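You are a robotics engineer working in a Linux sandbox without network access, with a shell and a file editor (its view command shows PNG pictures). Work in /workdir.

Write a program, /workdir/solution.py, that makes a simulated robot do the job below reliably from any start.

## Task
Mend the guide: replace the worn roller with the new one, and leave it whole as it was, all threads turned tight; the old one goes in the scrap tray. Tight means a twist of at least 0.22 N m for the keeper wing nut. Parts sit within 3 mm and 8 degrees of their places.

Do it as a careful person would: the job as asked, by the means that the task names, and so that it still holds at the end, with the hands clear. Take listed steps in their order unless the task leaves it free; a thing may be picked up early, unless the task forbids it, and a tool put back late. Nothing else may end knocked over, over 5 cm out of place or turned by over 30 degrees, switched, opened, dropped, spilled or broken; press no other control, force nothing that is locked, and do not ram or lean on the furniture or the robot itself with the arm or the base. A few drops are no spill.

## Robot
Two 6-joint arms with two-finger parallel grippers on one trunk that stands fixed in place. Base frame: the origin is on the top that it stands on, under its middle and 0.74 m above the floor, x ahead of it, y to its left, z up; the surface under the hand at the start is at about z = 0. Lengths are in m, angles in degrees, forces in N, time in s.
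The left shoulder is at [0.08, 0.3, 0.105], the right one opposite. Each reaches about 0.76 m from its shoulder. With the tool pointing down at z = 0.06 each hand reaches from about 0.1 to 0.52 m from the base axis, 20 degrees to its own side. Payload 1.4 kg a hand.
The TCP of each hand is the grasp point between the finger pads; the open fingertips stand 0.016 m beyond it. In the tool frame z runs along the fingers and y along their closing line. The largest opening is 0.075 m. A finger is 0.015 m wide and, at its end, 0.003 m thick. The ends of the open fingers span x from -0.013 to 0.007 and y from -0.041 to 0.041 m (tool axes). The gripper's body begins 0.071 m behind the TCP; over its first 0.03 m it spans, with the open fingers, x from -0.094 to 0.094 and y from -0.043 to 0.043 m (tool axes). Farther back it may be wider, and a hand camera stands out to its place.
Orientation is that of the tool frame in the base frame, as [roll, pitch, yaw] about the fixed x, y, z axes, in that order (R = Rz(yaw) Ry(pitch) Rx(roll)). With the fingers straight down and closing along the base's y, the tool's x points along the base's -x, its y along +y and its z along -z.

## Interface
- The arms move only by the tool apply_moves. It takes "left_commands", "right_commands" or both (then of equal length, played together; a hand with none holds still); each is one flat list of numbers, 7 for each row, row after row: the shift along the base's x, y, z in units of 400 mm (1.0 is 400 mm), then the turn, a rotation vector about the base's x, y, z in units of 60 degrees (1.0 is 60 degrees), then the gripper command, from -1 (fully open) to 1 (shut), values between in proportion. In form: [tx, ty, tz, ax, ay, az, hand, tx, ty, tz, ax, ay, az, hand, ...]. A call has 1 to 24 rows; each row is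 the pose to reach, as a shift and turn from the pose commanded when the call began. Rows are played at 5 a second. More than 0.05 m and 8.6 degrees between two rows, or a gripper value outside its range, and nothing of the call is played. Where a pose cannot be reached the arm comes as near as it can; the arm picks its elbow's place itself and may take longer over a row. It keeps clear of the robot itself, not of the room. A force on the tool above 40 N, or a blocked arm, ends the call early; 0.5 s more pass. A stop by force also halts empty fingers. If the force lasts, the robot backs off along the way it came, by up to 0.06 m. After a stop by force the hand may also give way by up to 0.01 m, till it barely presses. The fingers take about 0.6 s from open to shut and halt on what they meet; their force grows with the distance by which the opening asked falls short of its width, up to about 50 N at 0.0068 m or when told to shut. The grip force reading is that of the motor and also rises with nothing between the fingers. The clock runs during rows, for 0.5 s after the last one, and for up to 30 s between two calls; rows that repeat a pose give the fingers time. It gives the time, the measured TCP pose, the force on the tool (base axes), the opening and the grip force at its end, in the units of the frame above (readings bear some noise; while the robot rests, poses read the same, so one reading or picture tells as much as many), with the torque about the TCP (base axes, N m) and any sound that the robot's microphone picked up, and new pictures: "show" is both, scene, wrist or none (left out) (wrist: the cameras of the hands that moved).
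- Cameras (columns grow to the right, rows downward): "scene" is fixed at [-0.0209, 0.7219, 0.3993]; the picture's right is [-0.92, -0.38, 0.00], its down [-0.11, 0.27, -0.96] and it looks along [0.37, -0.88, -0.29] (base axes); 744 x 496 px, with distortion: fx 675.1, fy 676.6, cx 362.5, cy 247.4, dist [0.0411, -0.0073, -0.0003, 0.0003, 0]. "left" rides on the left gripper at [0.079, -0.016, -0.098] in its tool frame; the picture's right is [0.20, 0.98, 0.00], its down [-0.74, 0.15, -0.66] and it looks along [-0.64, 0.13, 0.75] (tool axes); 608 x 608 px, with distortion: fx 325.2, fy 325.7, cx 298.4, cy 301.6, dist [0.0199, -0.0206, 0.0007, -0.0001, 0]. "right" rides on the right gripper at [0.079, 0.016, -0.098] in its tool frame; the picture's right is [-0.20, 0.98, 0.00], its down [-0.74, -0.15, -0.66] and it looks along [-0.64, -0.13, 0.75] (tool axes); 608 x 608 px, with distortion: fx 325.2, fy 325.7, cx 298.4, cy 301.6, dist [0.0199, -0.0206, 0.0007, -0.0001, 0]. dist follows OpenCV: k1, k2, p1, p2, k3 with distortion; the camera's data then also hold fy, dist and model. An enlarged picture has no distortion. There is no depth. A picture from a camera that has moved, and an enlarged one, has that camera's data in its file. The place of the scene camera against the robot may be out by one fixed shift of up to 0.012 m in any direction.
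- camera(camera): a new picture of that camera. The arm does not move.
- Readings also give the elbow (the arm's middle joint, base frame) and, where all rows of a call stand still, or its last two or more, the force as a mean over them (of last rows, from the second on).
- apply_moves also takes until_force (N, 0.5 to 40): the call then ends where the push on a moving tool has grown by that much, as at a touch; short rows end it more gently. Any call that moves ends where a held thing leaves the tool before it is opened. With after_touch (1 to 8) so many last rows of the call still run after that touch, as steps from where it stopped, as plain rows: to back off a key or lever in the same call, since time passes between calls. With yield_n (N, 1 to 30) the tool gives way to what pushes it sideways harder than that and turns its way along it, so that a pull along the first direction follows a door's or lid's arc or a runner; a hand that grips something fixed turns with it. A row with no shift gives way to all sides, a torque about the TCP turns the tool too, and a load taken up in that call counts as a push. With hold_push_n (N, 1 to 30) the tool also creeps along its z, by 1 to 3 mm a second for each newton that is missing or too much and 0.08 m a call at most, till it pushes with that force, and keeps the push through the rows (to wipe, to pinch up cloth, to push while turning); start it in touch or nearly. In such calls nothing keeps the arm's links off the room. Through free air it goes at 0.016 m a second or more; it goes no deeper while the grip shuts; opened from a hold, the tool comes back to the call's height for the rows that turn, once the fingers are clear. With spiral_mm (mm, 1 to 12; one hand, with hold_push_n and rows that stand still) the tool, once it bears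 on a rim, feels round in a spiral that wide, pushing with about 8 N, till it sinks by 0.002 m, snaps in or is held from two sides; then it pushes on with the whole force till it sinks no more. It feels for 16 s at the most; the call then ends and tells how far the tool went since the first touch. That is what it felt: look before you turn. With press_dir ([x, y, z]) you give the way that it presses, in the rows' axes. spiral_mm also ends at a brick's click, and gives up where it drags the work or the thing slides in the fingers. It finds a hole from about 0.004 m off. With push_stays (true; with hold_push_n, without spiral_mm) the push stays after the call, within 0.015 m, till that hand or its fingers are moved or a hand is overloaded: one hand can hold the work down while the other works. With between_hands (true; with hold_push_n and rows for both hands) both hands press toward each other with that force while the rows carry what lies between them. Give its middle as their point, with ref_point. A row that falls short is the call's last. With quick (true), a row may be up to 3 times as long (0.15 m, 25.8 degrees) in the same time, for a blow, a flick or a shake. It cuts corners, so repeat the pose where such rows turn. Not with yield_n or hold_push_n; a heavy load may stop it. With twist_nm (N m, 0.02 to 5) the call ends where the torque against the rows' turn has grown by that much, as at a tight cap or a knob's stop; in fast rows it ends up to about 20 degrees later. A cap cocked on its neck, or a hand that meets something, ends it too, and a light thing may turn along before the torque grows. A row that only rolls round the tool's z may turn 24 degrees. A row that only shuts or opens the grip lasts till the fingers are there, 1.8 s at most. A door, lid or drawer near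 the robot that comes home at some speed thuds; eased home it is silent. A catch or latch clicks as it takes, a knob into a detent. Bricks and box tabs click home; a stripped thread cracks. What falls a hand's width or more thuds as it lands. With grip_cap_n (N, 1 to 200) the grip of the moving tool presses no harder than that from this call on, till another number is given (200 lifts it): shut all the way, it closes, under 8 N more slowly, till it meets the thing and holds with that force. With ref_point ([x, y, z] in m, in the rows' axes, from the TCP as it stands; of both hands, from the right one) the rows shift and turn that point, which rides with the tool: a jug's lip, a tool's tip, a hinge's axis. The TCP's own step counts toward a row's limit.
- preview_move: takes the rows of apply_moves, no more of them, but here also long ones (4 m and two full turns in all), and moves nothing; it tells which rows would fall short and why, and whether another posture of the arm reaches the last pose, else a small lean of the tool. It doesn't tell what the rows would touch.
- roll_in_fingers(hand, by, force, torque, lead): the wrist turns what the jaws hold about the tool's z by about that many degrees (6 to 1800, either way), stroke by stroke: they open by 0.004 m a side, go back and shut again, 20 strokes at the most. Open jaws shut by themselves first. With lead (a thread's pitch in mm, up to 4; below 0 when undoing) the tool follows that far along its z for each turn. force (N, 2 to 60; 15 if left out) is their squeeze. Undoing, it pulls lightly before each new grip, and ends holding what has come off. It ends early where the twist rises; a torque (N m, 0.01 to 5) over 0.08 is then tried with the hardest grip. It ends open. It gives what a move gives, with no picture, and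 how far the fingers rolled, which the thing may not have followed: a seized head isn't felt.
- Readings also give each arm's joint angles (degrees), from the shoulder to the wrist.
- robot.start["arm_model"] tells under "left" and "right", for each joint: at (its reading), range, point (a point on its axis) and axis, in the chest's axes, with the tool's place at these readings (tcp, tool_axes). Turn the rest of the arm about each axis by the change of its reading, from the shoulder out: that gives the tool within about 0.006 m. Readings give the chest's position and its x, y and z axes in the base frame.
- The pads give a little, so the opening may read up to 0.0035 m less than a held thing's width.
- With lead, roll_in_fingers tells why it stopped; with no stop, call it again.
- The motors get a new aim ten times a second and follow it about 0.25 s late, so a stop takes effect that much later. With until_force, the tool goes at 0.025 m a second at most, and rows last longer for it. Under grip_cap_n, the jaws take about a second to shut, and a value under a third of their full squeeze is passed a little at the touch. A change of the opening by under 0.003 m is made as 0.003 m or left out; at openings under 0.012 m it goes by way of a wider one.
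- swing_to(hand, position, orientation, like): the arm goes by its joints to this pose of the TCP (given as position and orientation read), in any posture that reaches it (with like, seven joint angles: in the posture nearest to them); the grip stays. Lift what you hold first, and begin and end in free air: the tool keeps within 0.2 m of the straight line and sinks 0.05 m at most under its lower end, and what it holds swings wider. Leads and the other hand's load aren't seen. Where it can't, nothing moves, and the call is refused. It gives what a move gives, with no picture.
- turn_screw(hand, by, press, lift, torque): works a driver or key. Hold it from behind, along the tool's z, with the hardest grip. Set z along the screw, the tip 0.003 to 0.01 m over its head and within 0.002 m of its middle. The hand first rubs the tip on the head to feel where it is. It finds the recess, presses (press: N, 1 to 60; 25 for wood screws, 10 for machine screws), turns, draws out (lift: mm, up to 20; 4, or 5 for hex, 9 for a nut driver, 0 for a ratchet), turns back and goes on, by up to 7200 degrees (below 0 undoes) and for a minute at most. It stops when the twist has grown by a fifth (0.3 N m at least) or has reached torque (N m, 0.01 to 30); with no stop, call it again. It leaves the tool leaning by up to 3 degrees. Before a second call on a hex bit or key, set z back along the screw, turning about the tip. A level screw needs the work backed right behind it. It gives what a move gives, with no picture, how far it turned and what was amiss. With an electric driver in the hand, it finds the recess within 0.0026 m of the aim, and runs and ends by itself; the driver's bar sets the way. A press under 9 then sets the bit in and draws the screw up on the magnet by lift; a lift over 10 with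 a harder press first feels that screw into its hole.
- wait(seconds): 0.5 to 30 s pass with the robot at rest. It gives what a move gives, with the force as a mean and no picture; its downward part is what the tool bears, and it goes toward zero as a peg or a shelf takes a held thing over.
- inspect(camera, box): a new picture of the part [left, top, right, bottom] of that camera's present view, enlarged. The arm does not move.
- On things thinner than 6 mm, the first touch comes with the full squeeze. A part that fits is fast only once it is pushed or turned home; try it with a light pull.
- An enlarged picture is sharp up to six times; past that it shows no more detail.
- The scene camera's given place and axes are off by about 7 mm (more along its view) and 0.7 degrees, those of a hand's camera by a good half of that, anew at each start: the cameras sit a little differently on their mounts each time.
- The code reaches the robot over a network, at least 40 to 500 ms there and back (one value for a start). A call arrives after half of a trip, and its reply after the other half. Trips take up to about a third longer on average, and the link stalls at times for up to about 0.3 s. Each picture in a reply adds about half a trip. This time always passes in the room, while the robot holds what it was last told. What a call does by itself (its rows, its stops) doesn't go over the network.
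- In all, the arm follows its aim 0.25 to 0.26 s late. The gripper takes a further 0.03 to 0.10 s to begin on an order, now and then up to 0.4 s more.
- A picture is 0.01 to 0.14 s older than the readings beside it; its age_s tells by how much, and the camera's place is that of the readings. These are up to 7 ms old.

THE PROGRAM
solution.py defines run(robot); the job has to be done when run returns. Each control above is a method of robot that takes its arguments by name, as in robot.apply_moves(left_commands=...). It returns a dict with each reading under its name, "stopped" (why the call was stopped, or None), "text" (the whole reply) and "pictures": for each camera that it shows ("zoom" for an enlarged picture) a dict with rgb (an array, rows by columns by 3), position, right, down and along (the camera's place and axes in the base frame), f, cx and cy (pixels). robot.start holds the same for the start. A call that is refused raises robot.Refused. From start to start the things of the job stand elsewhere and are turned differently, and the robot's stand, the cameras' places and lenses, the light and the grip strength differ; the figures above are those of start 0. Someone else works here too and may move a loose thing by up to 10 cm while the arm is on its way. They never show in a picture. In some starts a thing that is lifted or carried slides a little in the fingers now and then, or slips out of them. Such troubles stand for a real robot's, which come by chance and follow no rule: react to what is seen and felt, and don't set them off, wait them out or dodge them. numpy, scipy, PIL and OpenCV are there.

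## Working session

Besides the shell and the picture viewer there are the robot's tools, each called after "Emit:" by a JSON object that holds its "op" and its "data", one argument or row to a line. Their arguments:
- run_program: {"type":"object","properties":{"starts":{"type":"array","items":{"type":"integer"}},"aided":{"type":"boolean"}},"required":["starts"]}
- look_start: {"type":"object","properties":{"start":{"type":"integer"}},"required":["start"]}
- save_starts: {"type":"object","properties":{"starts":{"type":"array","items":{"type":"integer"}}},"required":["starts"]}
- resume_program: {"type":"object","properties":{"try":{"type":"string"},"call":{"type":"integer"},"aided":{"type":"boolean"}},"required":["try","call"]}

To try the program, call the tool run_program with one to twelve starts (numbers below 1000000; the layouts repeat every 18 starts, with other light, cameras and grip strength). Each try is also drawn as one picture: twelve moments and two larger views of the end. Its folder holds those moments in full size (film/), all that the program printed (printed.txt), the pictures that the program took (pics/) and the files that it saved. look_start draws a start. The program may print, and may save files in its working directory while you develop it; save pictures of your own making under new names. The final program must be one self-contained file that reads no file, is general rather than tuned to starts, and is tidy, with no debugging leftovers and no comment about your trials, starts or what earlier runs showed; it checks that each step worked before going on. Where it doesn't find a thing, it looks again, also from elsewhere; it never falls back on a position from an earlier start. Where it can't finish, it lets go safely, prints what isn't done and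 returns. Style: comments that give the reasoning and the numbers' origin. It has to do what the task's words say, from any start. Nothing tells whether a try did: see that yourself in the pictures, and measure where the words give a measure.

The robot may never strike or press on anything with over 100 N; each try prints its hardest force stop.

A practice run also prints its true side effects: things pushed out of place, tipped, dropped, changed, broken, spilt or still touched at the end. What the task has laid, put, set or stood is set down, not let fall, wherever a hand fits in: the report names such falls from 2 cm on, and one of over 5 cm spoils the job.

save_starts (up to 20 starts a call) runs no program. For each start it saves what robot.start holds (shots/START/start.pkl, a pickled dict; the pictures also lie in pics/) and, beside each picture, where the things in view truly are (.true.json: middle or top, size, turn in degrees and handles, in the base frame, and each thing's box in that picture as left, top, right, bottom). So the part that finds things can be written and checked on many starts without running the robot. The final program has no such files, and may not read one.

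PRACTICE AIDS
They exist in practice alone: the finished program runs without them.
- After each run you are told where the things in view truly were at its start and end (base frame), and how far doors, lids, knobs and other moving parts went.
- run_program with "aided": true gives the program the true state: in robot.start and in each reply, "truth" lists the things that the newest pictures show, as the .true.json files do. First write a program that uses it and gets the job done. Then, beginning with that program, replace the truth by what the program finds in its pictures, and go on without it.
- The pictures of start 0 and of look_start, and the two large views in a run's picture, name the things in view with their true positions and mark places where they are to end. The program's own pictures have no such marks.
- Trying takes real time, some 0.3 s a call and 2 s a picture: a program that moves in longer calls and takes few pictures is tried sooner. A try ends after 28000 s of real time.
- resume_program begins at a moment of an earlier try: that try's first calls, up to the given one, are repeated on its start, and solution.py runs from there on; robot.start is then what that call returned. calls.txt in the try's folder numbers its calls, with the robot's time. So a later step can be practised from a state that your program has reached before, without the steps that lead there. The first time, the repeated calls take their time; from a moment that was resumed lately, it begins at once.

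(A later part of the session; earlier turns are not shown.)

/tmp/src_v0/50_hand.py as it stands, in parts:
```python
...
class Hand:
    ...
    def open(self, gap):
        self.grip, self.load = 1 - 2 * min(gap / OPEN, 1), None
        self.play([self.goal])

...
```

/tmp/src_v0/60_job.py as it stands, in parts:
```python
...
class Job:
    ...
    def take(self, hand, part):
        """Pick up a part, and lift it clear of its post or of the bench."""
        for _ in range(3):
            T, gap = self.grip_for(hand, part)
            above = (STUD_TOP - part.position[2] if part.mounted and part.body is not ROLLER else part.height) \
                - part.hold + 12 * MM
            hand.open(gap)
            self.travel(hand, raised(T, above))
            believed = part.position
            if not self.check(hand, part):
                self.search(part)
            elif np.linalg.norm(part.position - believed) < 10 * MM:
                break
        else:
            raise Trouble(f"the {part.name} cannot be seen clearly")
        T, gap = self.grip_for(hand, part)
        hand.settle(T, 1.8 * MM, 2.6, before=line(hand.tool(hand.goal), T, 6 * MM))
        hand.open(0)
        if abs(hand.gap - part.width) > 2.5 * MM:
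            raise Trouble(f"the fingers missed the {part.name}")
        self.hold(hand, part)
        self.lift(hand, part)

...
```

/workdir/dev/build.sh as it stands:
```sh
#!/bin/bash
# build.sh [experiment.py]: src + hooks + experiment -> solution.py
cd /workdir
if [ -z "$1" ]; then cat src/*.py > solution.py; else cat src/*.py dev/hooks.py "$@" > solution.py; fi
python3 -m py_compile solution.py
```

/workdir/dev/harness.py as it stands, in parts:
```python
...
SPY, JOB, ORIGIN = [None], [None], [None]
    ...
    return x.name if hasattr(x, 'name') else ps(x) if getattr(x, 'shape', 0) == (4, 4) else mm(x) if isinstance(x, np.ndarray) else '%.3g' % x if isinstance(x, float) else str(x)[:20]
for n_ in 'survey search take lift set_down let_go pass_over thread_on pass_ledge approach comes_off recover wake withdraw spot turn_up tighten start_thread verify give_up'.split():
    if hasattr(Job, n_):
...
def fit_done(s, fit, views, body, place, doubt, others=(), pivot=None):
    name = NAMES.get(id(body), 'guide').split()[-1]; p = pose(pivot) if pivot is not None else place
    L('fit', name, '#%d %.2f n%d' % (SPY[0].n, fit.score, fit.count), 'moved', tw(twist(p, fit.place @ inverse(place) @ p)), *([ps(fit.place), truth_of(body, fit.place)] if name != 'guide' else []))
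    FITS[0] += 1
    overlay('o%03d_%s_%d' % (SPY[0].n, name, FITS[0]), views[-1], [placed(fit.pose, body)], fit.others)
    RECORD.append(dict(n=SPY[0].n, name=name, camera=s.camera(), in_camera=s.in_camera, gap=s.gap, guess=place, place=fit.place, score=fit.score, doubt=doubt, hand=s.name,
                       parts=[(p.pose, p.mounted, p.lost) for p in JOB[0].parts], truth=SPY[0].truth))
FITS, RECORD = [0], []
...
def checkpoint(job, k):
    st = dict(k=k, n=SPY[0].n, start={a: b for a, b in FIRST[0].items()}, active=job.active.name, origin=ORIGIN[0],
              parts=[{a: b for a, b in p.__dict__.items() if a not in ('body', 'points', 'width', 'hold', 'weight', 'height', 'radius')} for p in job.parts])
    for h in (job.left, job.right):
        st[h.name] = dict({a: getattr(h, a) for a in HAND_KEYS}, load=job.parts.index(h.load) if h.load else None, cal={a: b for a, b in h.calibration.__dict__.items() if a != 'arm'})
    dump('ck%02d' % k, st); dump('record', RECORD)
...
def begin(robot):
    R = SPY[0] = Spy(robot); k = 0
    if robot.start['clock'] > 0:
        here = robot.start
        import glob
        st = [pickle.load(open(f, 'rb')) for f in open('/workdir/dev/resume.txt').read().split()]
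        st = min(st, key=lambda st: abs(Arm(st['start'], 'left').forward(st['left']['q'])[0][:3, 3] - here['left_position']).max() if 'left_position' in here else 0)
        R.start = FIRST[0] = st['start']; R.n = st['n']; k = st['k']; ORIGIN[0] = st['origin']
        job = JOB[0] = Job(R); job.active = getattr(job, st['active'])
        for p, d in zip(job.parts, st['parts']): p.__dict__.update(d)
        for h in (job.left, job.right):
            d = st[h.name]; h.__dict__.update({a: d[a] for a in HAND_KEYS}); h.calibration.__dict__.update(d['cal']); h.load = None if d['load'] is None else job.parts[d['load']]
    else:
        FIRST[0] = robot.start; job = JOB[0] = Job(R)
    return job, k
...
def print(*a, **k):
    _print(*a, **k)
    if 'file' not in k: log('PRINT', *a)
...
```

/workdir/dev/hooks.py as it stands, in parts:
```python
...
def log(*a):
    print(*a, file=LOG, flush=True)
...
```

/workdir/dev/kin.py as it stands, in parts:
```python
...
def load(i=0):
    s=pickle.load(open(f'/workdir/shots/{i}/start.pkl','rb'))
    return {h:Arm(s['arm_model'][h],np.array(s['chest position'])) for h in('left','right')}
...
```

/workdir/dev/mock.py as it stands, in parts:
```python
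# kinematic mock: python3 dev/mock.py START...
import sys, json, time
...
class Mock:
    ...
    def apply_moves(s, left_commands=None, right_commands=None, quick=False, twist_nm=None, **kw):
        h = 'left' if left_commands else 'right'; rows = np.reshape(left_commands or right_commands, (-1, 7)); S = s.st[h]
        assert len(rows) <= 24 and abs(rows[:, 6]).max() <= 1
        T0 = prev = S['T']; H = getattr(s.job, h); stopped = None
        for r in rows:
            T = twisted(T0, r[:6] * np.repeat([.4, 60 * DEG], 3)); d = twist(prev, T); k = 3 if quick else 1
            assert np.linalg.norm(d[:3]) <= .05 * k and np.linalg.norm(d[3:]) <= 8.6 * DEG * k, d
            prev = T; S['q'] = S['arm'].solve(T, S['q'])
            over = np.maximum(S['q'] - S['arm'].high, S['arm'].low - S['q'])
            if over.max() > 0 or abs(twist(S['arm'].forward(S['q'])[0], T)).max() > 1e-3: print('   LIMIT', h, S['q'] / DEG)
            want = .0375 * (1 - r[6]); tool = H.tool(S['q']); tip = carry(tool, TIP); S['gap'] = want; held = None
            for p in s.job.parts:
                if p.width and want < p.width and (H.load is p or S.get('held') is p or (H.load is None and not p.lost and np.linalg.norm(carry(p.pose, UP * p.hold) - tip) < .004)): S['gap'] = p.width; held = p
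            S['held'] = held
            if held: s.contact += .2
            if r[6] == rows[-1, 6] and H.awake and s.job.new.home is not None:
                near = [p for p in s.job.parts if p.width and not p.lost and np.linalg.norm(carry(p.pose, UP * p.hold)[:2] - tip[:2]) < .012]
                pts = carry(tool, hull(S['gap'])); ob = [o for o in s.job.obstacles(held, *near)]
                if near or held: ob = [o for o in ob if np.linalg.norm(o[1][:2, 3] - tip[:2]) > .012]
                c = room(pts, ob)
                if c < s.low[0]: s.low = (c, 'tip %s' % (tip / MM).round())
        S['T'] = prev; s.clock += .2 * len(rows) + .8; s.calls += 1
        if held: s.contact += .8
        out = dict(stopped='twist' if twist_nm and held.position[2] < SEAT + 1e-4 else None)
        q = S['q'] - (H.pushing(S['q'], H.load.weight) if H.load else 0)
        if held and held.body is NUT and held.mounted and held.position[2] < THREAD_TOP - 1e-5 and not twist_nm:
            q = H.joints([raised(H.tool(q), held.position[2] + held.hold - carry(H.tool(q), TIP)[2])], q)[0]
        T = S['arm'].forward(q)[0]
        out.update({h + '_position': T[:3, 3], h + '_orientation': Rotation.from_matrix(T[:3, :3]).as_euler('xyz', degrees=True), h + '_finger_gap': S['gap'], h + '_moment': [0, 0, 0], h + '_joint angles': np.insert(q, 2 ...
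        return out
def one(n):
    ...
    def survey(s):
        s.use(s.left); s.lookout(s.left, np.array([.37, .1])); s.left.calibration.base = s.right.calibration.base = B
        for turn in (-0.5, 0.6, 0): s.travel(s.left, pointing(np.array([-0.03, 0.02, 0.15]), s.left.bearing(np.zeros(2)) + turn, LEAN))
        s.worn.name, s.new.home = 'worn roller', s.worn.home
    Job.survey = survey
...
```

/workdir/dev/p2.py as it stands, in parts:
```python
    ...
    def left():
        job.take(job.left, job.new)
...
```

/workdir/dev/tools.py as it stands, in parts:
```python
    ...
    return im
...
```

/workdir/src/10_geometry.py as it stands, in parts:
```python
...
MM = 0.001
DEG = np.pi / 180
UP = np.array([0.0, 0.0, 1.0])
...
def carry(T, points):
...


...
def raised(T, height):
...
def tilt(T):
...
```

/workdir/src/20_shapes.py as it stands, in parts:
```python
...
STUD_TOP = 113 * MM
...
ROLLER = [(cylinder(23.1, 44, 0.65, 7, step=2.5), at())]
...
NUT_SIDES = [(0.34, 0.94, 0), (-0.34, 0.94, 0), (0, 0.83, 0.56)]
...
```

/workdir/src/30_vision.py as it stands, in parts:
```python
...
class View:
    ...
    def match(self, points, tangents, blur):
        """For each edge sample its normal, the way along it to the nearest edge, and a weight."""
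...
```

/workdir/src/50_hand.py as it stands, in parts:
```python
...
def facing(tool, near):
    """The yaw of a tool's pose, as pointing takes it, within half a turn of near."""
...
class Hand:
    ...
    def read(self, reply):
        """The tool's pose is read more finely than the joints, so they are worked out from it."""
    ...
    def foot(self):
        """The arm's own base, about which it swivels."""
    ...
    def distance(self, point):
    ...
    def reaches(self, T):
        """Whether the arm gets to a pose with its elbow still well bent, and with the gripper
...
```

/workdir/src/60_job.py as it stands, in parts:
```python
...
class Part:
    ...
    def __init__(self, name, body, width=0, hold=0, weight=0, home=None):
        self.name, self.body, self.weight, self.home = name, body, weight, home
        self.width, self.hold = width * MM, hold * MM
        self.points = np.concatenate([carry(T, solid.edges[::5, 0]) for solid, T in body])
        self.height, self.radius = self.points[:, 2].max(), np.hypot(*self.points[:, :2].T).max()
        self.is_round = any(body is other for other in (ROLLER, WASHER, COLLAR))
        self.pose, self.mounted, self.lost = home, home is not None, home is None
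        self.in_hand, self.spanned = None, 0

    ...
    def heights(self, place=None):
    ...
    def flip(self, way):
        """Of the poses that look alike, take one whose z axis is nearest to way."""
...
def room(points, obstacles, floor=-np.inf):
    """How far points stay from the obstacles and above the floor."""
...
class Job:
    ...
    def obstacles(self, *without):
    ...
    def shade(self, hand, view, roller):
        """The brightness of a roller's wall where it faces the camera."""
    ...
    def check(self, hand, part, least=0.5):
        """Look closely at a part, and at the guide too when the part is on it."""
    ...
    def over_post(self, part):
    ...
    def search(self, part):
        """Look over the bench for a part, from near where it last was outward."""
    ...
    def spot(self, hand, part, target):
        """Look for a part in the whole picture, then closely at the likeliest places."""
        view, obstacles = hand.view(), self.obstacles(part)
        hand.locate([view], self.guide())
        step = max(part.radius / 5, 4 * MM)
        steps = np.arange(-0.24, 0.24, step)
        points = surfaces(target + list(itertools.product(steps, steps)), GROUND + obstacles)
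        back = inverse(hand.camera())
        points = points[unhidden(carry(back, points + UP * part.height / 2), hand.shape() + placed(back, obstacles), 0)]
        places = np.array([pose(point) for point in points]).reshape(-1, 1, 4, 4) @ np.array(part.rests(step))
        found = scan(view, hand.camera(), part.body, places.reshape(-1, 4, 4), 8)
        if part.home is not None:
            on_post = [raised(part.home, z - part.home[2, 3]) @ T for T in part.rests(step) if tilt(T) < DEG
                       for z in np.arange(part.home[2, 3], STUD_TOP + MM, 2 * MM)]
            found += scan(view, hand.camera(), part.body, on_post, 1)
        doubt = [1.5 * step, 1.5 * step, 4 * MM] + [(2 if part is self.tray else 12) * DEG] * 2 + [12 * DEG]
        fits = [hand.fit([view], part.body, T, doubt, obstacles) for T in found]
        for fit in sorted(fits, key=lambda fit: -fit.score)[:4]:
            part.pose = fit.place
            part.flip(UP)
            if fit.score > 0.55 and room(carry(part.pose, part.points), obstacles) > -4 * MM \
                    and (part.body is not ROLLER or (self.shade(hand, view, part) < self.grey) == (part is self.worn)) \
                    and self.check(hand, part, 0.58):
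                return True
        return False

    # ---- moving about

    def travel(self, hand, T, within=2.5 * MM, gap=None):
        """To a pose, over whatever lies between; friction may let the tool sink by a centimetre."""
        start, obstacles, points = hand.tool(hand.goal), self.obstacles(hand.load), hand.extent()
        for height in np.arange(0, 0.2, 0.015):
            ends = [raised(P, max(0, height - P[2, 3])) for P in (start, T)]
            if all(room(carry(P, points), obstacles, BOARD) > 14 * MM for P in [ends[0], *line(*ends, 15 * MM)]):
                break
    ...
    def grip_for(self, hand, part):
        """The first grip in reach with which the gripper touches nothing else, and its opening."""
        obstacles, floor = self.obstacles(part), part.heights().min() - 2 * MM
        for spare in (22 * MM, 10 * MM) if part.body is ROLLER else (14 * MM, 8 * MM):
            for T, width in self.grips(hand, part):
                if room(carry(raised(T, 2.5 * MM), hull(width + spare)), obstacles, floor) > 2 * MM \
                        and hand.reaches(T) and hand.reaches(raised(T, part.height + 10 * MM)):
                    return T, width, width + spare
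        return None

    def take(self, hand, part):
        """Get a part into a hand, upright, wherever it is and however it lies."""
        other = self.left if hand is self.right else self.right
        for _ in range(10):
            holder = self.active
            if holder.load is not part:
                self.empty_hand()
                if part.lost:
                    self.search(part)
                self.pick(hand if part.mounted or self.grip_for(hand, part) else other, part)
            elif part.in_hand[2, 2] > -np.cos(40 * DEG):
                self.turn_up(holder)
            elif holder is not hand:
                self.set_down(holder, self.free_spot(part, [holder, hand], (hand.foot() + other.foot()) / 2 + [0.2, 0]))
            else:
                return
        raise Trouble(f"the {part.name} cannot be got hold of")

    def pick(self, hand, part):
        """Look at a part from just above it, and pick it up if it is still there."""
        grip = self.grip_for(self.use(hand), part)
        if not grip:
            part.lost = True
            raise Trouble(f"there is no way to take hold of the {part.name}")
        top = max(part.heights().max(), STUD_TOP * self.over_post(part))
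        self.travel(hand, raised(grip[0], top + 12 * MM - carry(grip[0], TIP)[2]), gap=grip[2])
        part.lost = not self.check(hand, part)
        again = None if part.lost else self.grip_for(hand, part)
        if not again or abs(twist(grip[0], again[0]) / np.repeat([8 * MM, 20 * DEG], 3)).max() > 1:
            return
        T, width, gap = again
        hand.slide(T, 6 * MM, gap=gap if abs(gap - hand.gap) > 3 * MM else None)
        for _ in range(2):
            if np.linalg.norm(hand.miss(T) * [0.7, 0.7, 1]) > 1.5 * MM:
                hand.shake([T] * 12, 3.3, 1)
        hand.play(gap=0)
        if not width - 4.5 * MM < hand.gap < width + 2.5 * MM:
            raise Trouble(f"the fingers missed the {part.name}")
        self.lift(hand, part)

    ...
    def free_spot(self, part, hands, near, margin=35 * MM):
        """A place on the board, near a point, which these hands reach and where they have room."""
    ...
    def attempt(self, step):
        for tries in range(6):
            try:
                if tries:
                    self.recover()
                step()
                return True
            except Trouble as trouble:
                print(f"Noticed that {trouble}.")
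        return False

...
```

```bash
cd /workdir && python3 - <<'EOF'
p='src/60_job.py'; s=open(p).read()
old=s[s.index("        for fit in sorted(fits, key=lambda fit: -fit.score)[:4]:"):s.index("    # ---- moving about")]
new='''
        def merit(fit):
            """A few visible edges fit by chance; and what a closer look has belied counts less."""
            belied = sum(np.linalg.norm(fit.place[:3, 3] - point) < 15 * MM for point in part.missed_at)
            return fit.score * min(1, fit.seen / 0.7) - 0.06 * belied

        for fit in sorted(fits, key=merit)[:-5:-1]:
            part.pose = fit.place
            part.flip(UP)
            if merit(fit) > 0.55 and room(carry(part.pose, part.points), obstacles) > -4 * MM \\
                    and (part.body is not ROLLER or (self.shade(hand, view, part) < self.grey) == (part is self.worn)) \\
                    and self.check(hand, part, 0.58):
                return True
        return False

'''
s=s.replace(old,new)
s=s.replace("self.in_hand, self.spanned = None, 0","self.in_hand, self.spanned, self.missed_at = None, 0, []")
s=s.replace('''        part.lost = not self.check(hand, part)
        again = None if part.lost else self.grip_for(hand, part)
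''','''        if not self.check(hand, part):
            part.lost = True
            part.missed_at.append(part.position)
            return
        again = self.grip_for(hand, part)
''')
open(p,'w').write(s)

p='dev/harness.py'; s=open(p).read()
s=s.replace("'survey search take lift set_down let_go pass_over thread_on","'survey search take pick empty_hand_ lift set_down let_go thread_on")
s=s.replace("active=job.active.name, origin","grey=job.grey, active=job.active.name, origin").replace("job.active = getattr(job, st['active'])","job.active = getattr(job, st['active']); job.grey = st['grey']")
s=s.replace("'#%d %.2f n%d' % (SPY[0].n, fit.score, fit.count)","'#%d %.2f v%.1f' % (SPY[0].n, fit.score, fit.seen)")
s=s.replace("truth=SPY[0].truth))","truth=SPY[0].truth, seen=fit.seen))")
open(p,'w').write(s)

p='dev/mock.py'; s=open(p).read()
s=s.replace("out = dict(stopped=","out = dict(text='', stopped=")
s=s.replace("s.worn.name, s.new.home = 'worn roller', s.worn.home","s.worn.name, s.new.home, s.grey = 'worn roller', s.worn.home, 70")
open(p,'w').write(s)
EOF
time python3 dev/mock.py 0 1 3 11 17
```

```text
0 clock 1021 contact 453 calls 289 pics 185 slants [0, 0] find:24s/1000 unscrew:137s/8 unscrew:141s/5 take:29s/-0 take:30s/-4 take:32s/17 take:29s/20 put:67s/8 put:45s/14 put:30s/14 put:34s/15 put:33s/-4 put:31s/-3 screw:175s/0 screw:175s/6 draw:8s/15
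1 clock 1041 contact 461 calls 298 pics 188 slants [1, 7] find:24s/1000 unscrew:137s/3 unscrew:141s/1 take:28s/-4 take:30s/-4 take:31s/14 take:29s/20 put:66s/11 put:68s/13 put:31s/17 put:33s/14 put:32s/-4 put:31s/-4 screw:175s/-1 screw:175s/2 draw:8s/15
3 TROUBLE there is no way to take hold of the worn roller
11 clock 1016 contact 450 calls 289 pics 185 slants [0, 4] find:24s/1000 unscrew:137s/5 unscrew:141s/1 take:29s/-4 take:30s/-4 take:31s/16 take:29s/20 put:67s/9 put:43s/18 put:30s/16 put:33s/15 put:31s/-4 put:32s/-4 screw:174s/0 screw:176s/3 draw:8s/15
17 clock 1017 contact 451 calls 289 pics 185 slants [0, 4] find:24s/1000 unscrew:137s/5 unscrew:141s/1 take:29s/-4 take:30s/-4 take:31s/16 take:29s/20 put:67s/9 put:45s/17 put:30s/16 put:33s/15 put:31s/-4 put:32s/-4 screw:174s/0 screw:176s/3 draw:8s/15
real	1m5.338s
user	1m5.493s
sys	0m0.068s
```

```bash
cd /workdir && cat > /tmp/t3.py <<'EOF'
import sys
sys.argv=['x']
exec(open('/workdir/dev/mock.py').read())
Job.unscrew_=Job.unscrew
def uns(s,nut):
    nut.mounted=False; nut.pose=s.free_spot(nut,[s.left],np.array([-0.02,0.2]))
Job.unscrew=uns
Job.fasten=lambda *a:None
f=Job.set_down
def sd(s,hand,place):
    print('  set_down',hand.name,hand.load.name,(place[:3,3]/MM).round(), 'feet',s.left.foot().round(3),s.right.foot().round(3)); f(s,hand,place)
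Job.set_down=sd
g=Job.grip_for
def gf(s,hand,part):
    r=g(s,hand,part); print('  grip_for',hand.name,part.name,(part.position/MM).round(),r and (round(facing(r[0],0)/DEG),round(180-tilt(r[0])/DEG),r[2]), 'dist %.3f'%hand.distance(part.position)); return r
Job.grip_for=gf
a=Mock.apply_moves
def am(s,**k):
    l=s.low; r=a(s,**k)
    if s.low[0]<-.002 and s.low!=l: print('   low',s.low)
    return r
Mock.apply_moves=am
try: one(3)
except Trouble as e: print(e)
EOF
python3 /tmp/t3.py | uniq | head -70
```

```text
  grip_for left collar [ 0. 44. 92.] (0, 22, 0.036) dist 0.355
  set_down left collar [-90. 165.  10.] feet [-0.33  0.17] [-0.33 -0.42]
  grip_for left collar [  0. -44.  92.] (0, 22, 0.036) dist 0.396
   low (np.float64(-0.003954947329573147), 'tip [ -0. -46.  89.]')
  set_down left collar [  0. 270.  10.] feet [-0.33  0.17] [-0.33 -0.42]
  grip_for left keeper plate [ 0.  0. 84.] (-90, 22, 0.042) dist 0.373
  set_down left keeper plate [-60. 315.  10.] feet [-0.33  0.17] [-0.33 -0.42]
  grip_for left washer [ 0. 44. 74.] (-22, 22, 0.042) dist 0.355
  set_down left washer [-105.   90.   10.] feet [-0.33  0.17] [-0.33 -0.42]
  grip_for right worn roller [ 0. 44. 30.] None dist 0.573
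there is no way to take hold of the worn roller
```

```bash
cd /workdir && python3 - <<'EOF'
p='src/60_job.py'; s=open(p).read()
s=s.replace("self.pick(hand if part.mounted or self.grip_for(hand, part) else other, part)","self.pick(hand if self.grip_for(hand, part) else other, part)")
s=s.replace('''        obstacles, floor = self.obstacles(part), part.heights().min() - 2 * MM
''','''        obstacles, floor = self.obstacles(part), part.heights().min() - 2 * MM
        rise = max(part.height, (STUD_TOP - floor) * self.over_post(part)) + 15 * MM
''').replace("hand.reaches(raised(T, part.height + 10 * MM))","hand.reaches(raised(T, rise))")
open(p,'w').write(s)
EOF
python3 /tmp/t3.py | uniq | grep -v low | tail -22; (python3 dev/mock.py 2 3 4 5 6 7 8 > /tmp/m1.txt &  python3 dev/mock.py 0 9 10 12 13 14 15 16 > /tmp/m2.txt; wait); cat /tmp/m1.txt /tmp/m2.txt | cut -c1-60,130-260
```

```text
  grip_for left collar [ 0. 44. 92.] (0, 22, 0.036) dist 0.355
  set_down left collar [-90. 165.  10.] feet [-0.33  0.17] [-0.33 -0.42]
  grip_for left collar [  0. -44.  92.] (0, 22, 0.036) dist 0.396
  set_down left collar [  0. 270.  10.] feet [-0.33  0.17] [-0.33 -0.42]
  grip_for left keeper plate [ 0.  0. 84.] (-90, 22, 0.042) dist 0.373
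  set_down left keeper plate [-60. 315.  10.] feet [-0.33  0.17] [-0.33 -0.42]
  grip_for left washer [ 0. 44. 74.] (-22, 22, 0.042) dist 0.355
  set_down left washer [-105.   90.   10.] feet [-0.33  0.17] [-0.33 -0.42]
  grip_for right worn roller [ 0. 44. 30.] None dist 0.573
  grip_for left worn roller [ 0. 44. 30.] (-22, 22, 0.068) dist 0.355
  set_down left worn roller [-135. -120.   10.] feet [-0.33  0.17] [-0.33 -0.42]
  grip_for right worn roller [-135. -120.   10.] (57, 22, 0.068) dist 0.362
  set_down right worn roller [  60. -235.   14.] feet [-0.33  0.17] [-0.33 -0.42]
  grip_for left new roller [-184. -212.    7.] (-69, 33, 0.068) dist 0.414
  grip_for left washer [-105.   90.   10.] (-21, 22, 0.042) dist 0.240
  grip_for left keeper plate [-60. 315.  10.] (27, 22, 0.042) dist 0.304
  grip_for left collar [ -0. 270.  10.] (16, 22, 0.036) dist 0.343
  grip_for left collar [-90. 165.  10.] (-2, 22, 0.036) dist 0.240
3 clock 418 contact 199 calls 129 pics 54 slants [0, 1] find:24s/1000 unscrew:0s/1000 unscrew:0s/1000 take:25s/-2 take:30s/-4 take:32s/17 take:29s/20 put:101s/17 put:45s/18 put:30s/17 put:33s/15 put:33s/-4 put:31s/-4 screw:0s/1000 screw:0s/1000 draw:5s/25
2 clock 1041 contact 462 calls 301 pics 188 slants [0, 3] fie:31s/17 take:31s/20 put:66s/9 put:67s/16 put:34s/20 put:33s/15 put:31s/-4 put:30s/-4 screw:175s/-2 screw:176s/2 draw:9s/15
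3 clock 1053 contact 462 calls 300 pics 188 slants [0, 1] fie:32s/17 take:29s/20 put:101s/17 put:45s/18 put:30s/17 put:33s/15 put:33s/-4 put:31s/-4 screw:174s/1 screw:176s/3 draw:8s/15
4 clock 1020 contact 452 calls 289 pics 185 slants [0, 0] fie:32s/17 take:29s/20 put:67s/2 put:45s/19 put:30s/14 put:34s/15 put:33s/-4 put:31s/-3 screw:175s/0 screw:176s/6 draw:8s/15
5 clock 1019 contact 451 calls 289 pics 185 slants [0, 0] fie:32s/17 take:29s/20 put:67s/2 put:44s/18 put:30s/13 put:33s/15 put:33s/-4 put:31s/-3 screw:175s/0 screw:175s/6 draw:8s/15
6 clock 1018 contact 451 calls 289 pics 185 slants [0, 0] fie:32s/17 take:29s/20 put:67s/2 put:43s/12 put:30s/13 put:33s/15 put:33s/-4 put:31s/-3 screw:175s/0 screw:175s/6 draw:8s/27
7 clock 1019 contact 452 calls 289 pics 185 slants [0, 0] fie:32s/17 take:29s/20 put:67s/2 put:44s/12 put:30s/13 put:33s/15 put:33s/-4 put:31s/-3 screw:175s/0 screw:175s/6 draw:8s/15
8 clock 1052 contact 462 calls 300 pics 188 slants [0, 1] fie:32s/17 take:29s/20 put:101s/17 put:45s/21 put:30s/17 put:33s/15 put:33s/-4 put:31s/-4 screw:174s/1 screw:176s/3 draw:8s/15
0 clock 1021 contact 453 calls 289 pics 185 slants [0, 0] fie:32s/17 take:29s/20 put:67s/2 put:45s/14 put:30s/14 put:34s/15 put:33s/-4 put:31s/-3 screw:175s/0 screw:175s/6 draw:8s/15
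9 clock 1019 contact 452 calls 292 pics 185 slants [0, 3] fie:31s/17 take:31s/20 put:66s/9 put:44s/16 put:34s/20 put:33s/15 put:31s/-4 put:30s/-4 screw:175s/-2 screw:176s/2 draw:9s/15
10 clock 1053 contact 462 calls 300 pics 188 slants [0, 1] fke:32s/17 take:29s/20 put:101s/17 put:45s/21 put:30s/17 put:33s/15 put:33s/-4 put:31s/-4 screw:174s/1 screw:176s/3 draw:8s/15
12 clock 1050 contact 461 calls 300 pics 188 slants [0, 4] fke:31s/16 take:29s/20 put:102s/17 put:43s/18 put:30s/16 put:33s/15 put:31s/-4 put:32s/-4 screw:174s/0 screw:176s/3 draw:8s/15
13 clock 1045 contact 463 calls 302 pics 188 slants [0, 0] fke:32s/17 take:31s/20 put:91s/15 put:45s/22 put:34s/20 put:34s/15 put:31s/-4 put:30s/-3 screw:174s/1 screw:176s/5 draw:8s/16
14 clock 1016 contact 450 calls 288 pics 185 slants [0, 0] fke:32s/17 take:29s/20 put:67s/2 put:41s/13 put:30s/13 put:33s/15 put:33s/-4 put:31s/-3 screw:175s/0 screw:176s/6 draw:8s/27
15 clock 1019 contact 452 calls 289 pics 185 slants [0, 0] fke:32s/17 take:29s/20 put:67s/2 put:43s/13 put:30s/13 put:34s/15 put:33s/-4 put:31s/-3 screw:175s/0 screw:175s/6 draw:8s/15
16 clock 1020 contact 452 calls 289 pics 185 slants [0, 0] fke:32s/17 take:29s/20 put:67s/2 put:44s/13 put:30s/13 put:34s/15 put:33s/-4 put:31s/-3 screw:175s/0 screw:176s/6 draw:8s/15
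```

```bash
cd /workdir
cat > dev/summ.py <<'EOF'
# summ.py RUN : one block per start
import sys,glob,re
for d in sorted(glob.glob('/workdir/runs/%s_start*'%sys.argv[1]),key=lambda d:int(d.split('start')[-1])):
    if len(sys.argv)>2 and d.split('start')[-1] not in sys.argv[2:]: continue
    out=[]; 
    for l in open(d+'/log.txt'):
        if l.startswith('==='):
            m=re.search(r'=== (\w+).* t(\d+)',l); out.append('%s@%s'%m.groups())
        elif l.startswith('PRINT'): out.append('\n   <'+l[6:].strip().replace('Noticed that ','')+'>')
        elif '! call' in l and 'twist' not in l and 'torque' not in l: out.append('\n   !'+l.strip()[7:150])
        elif 'Traceback' in l: out.append('TRACEBACK')
        elif re.match(r'\s*(SEARCH|TURN_UP)',l): out.append('('+' '.join(l.split()[:2]+l.split()[3:])+')')
    print(d.split('/')[-1],' '.join(out))
EOF
dev/build.sh dev/harness.py
```

```text
(no output)
```

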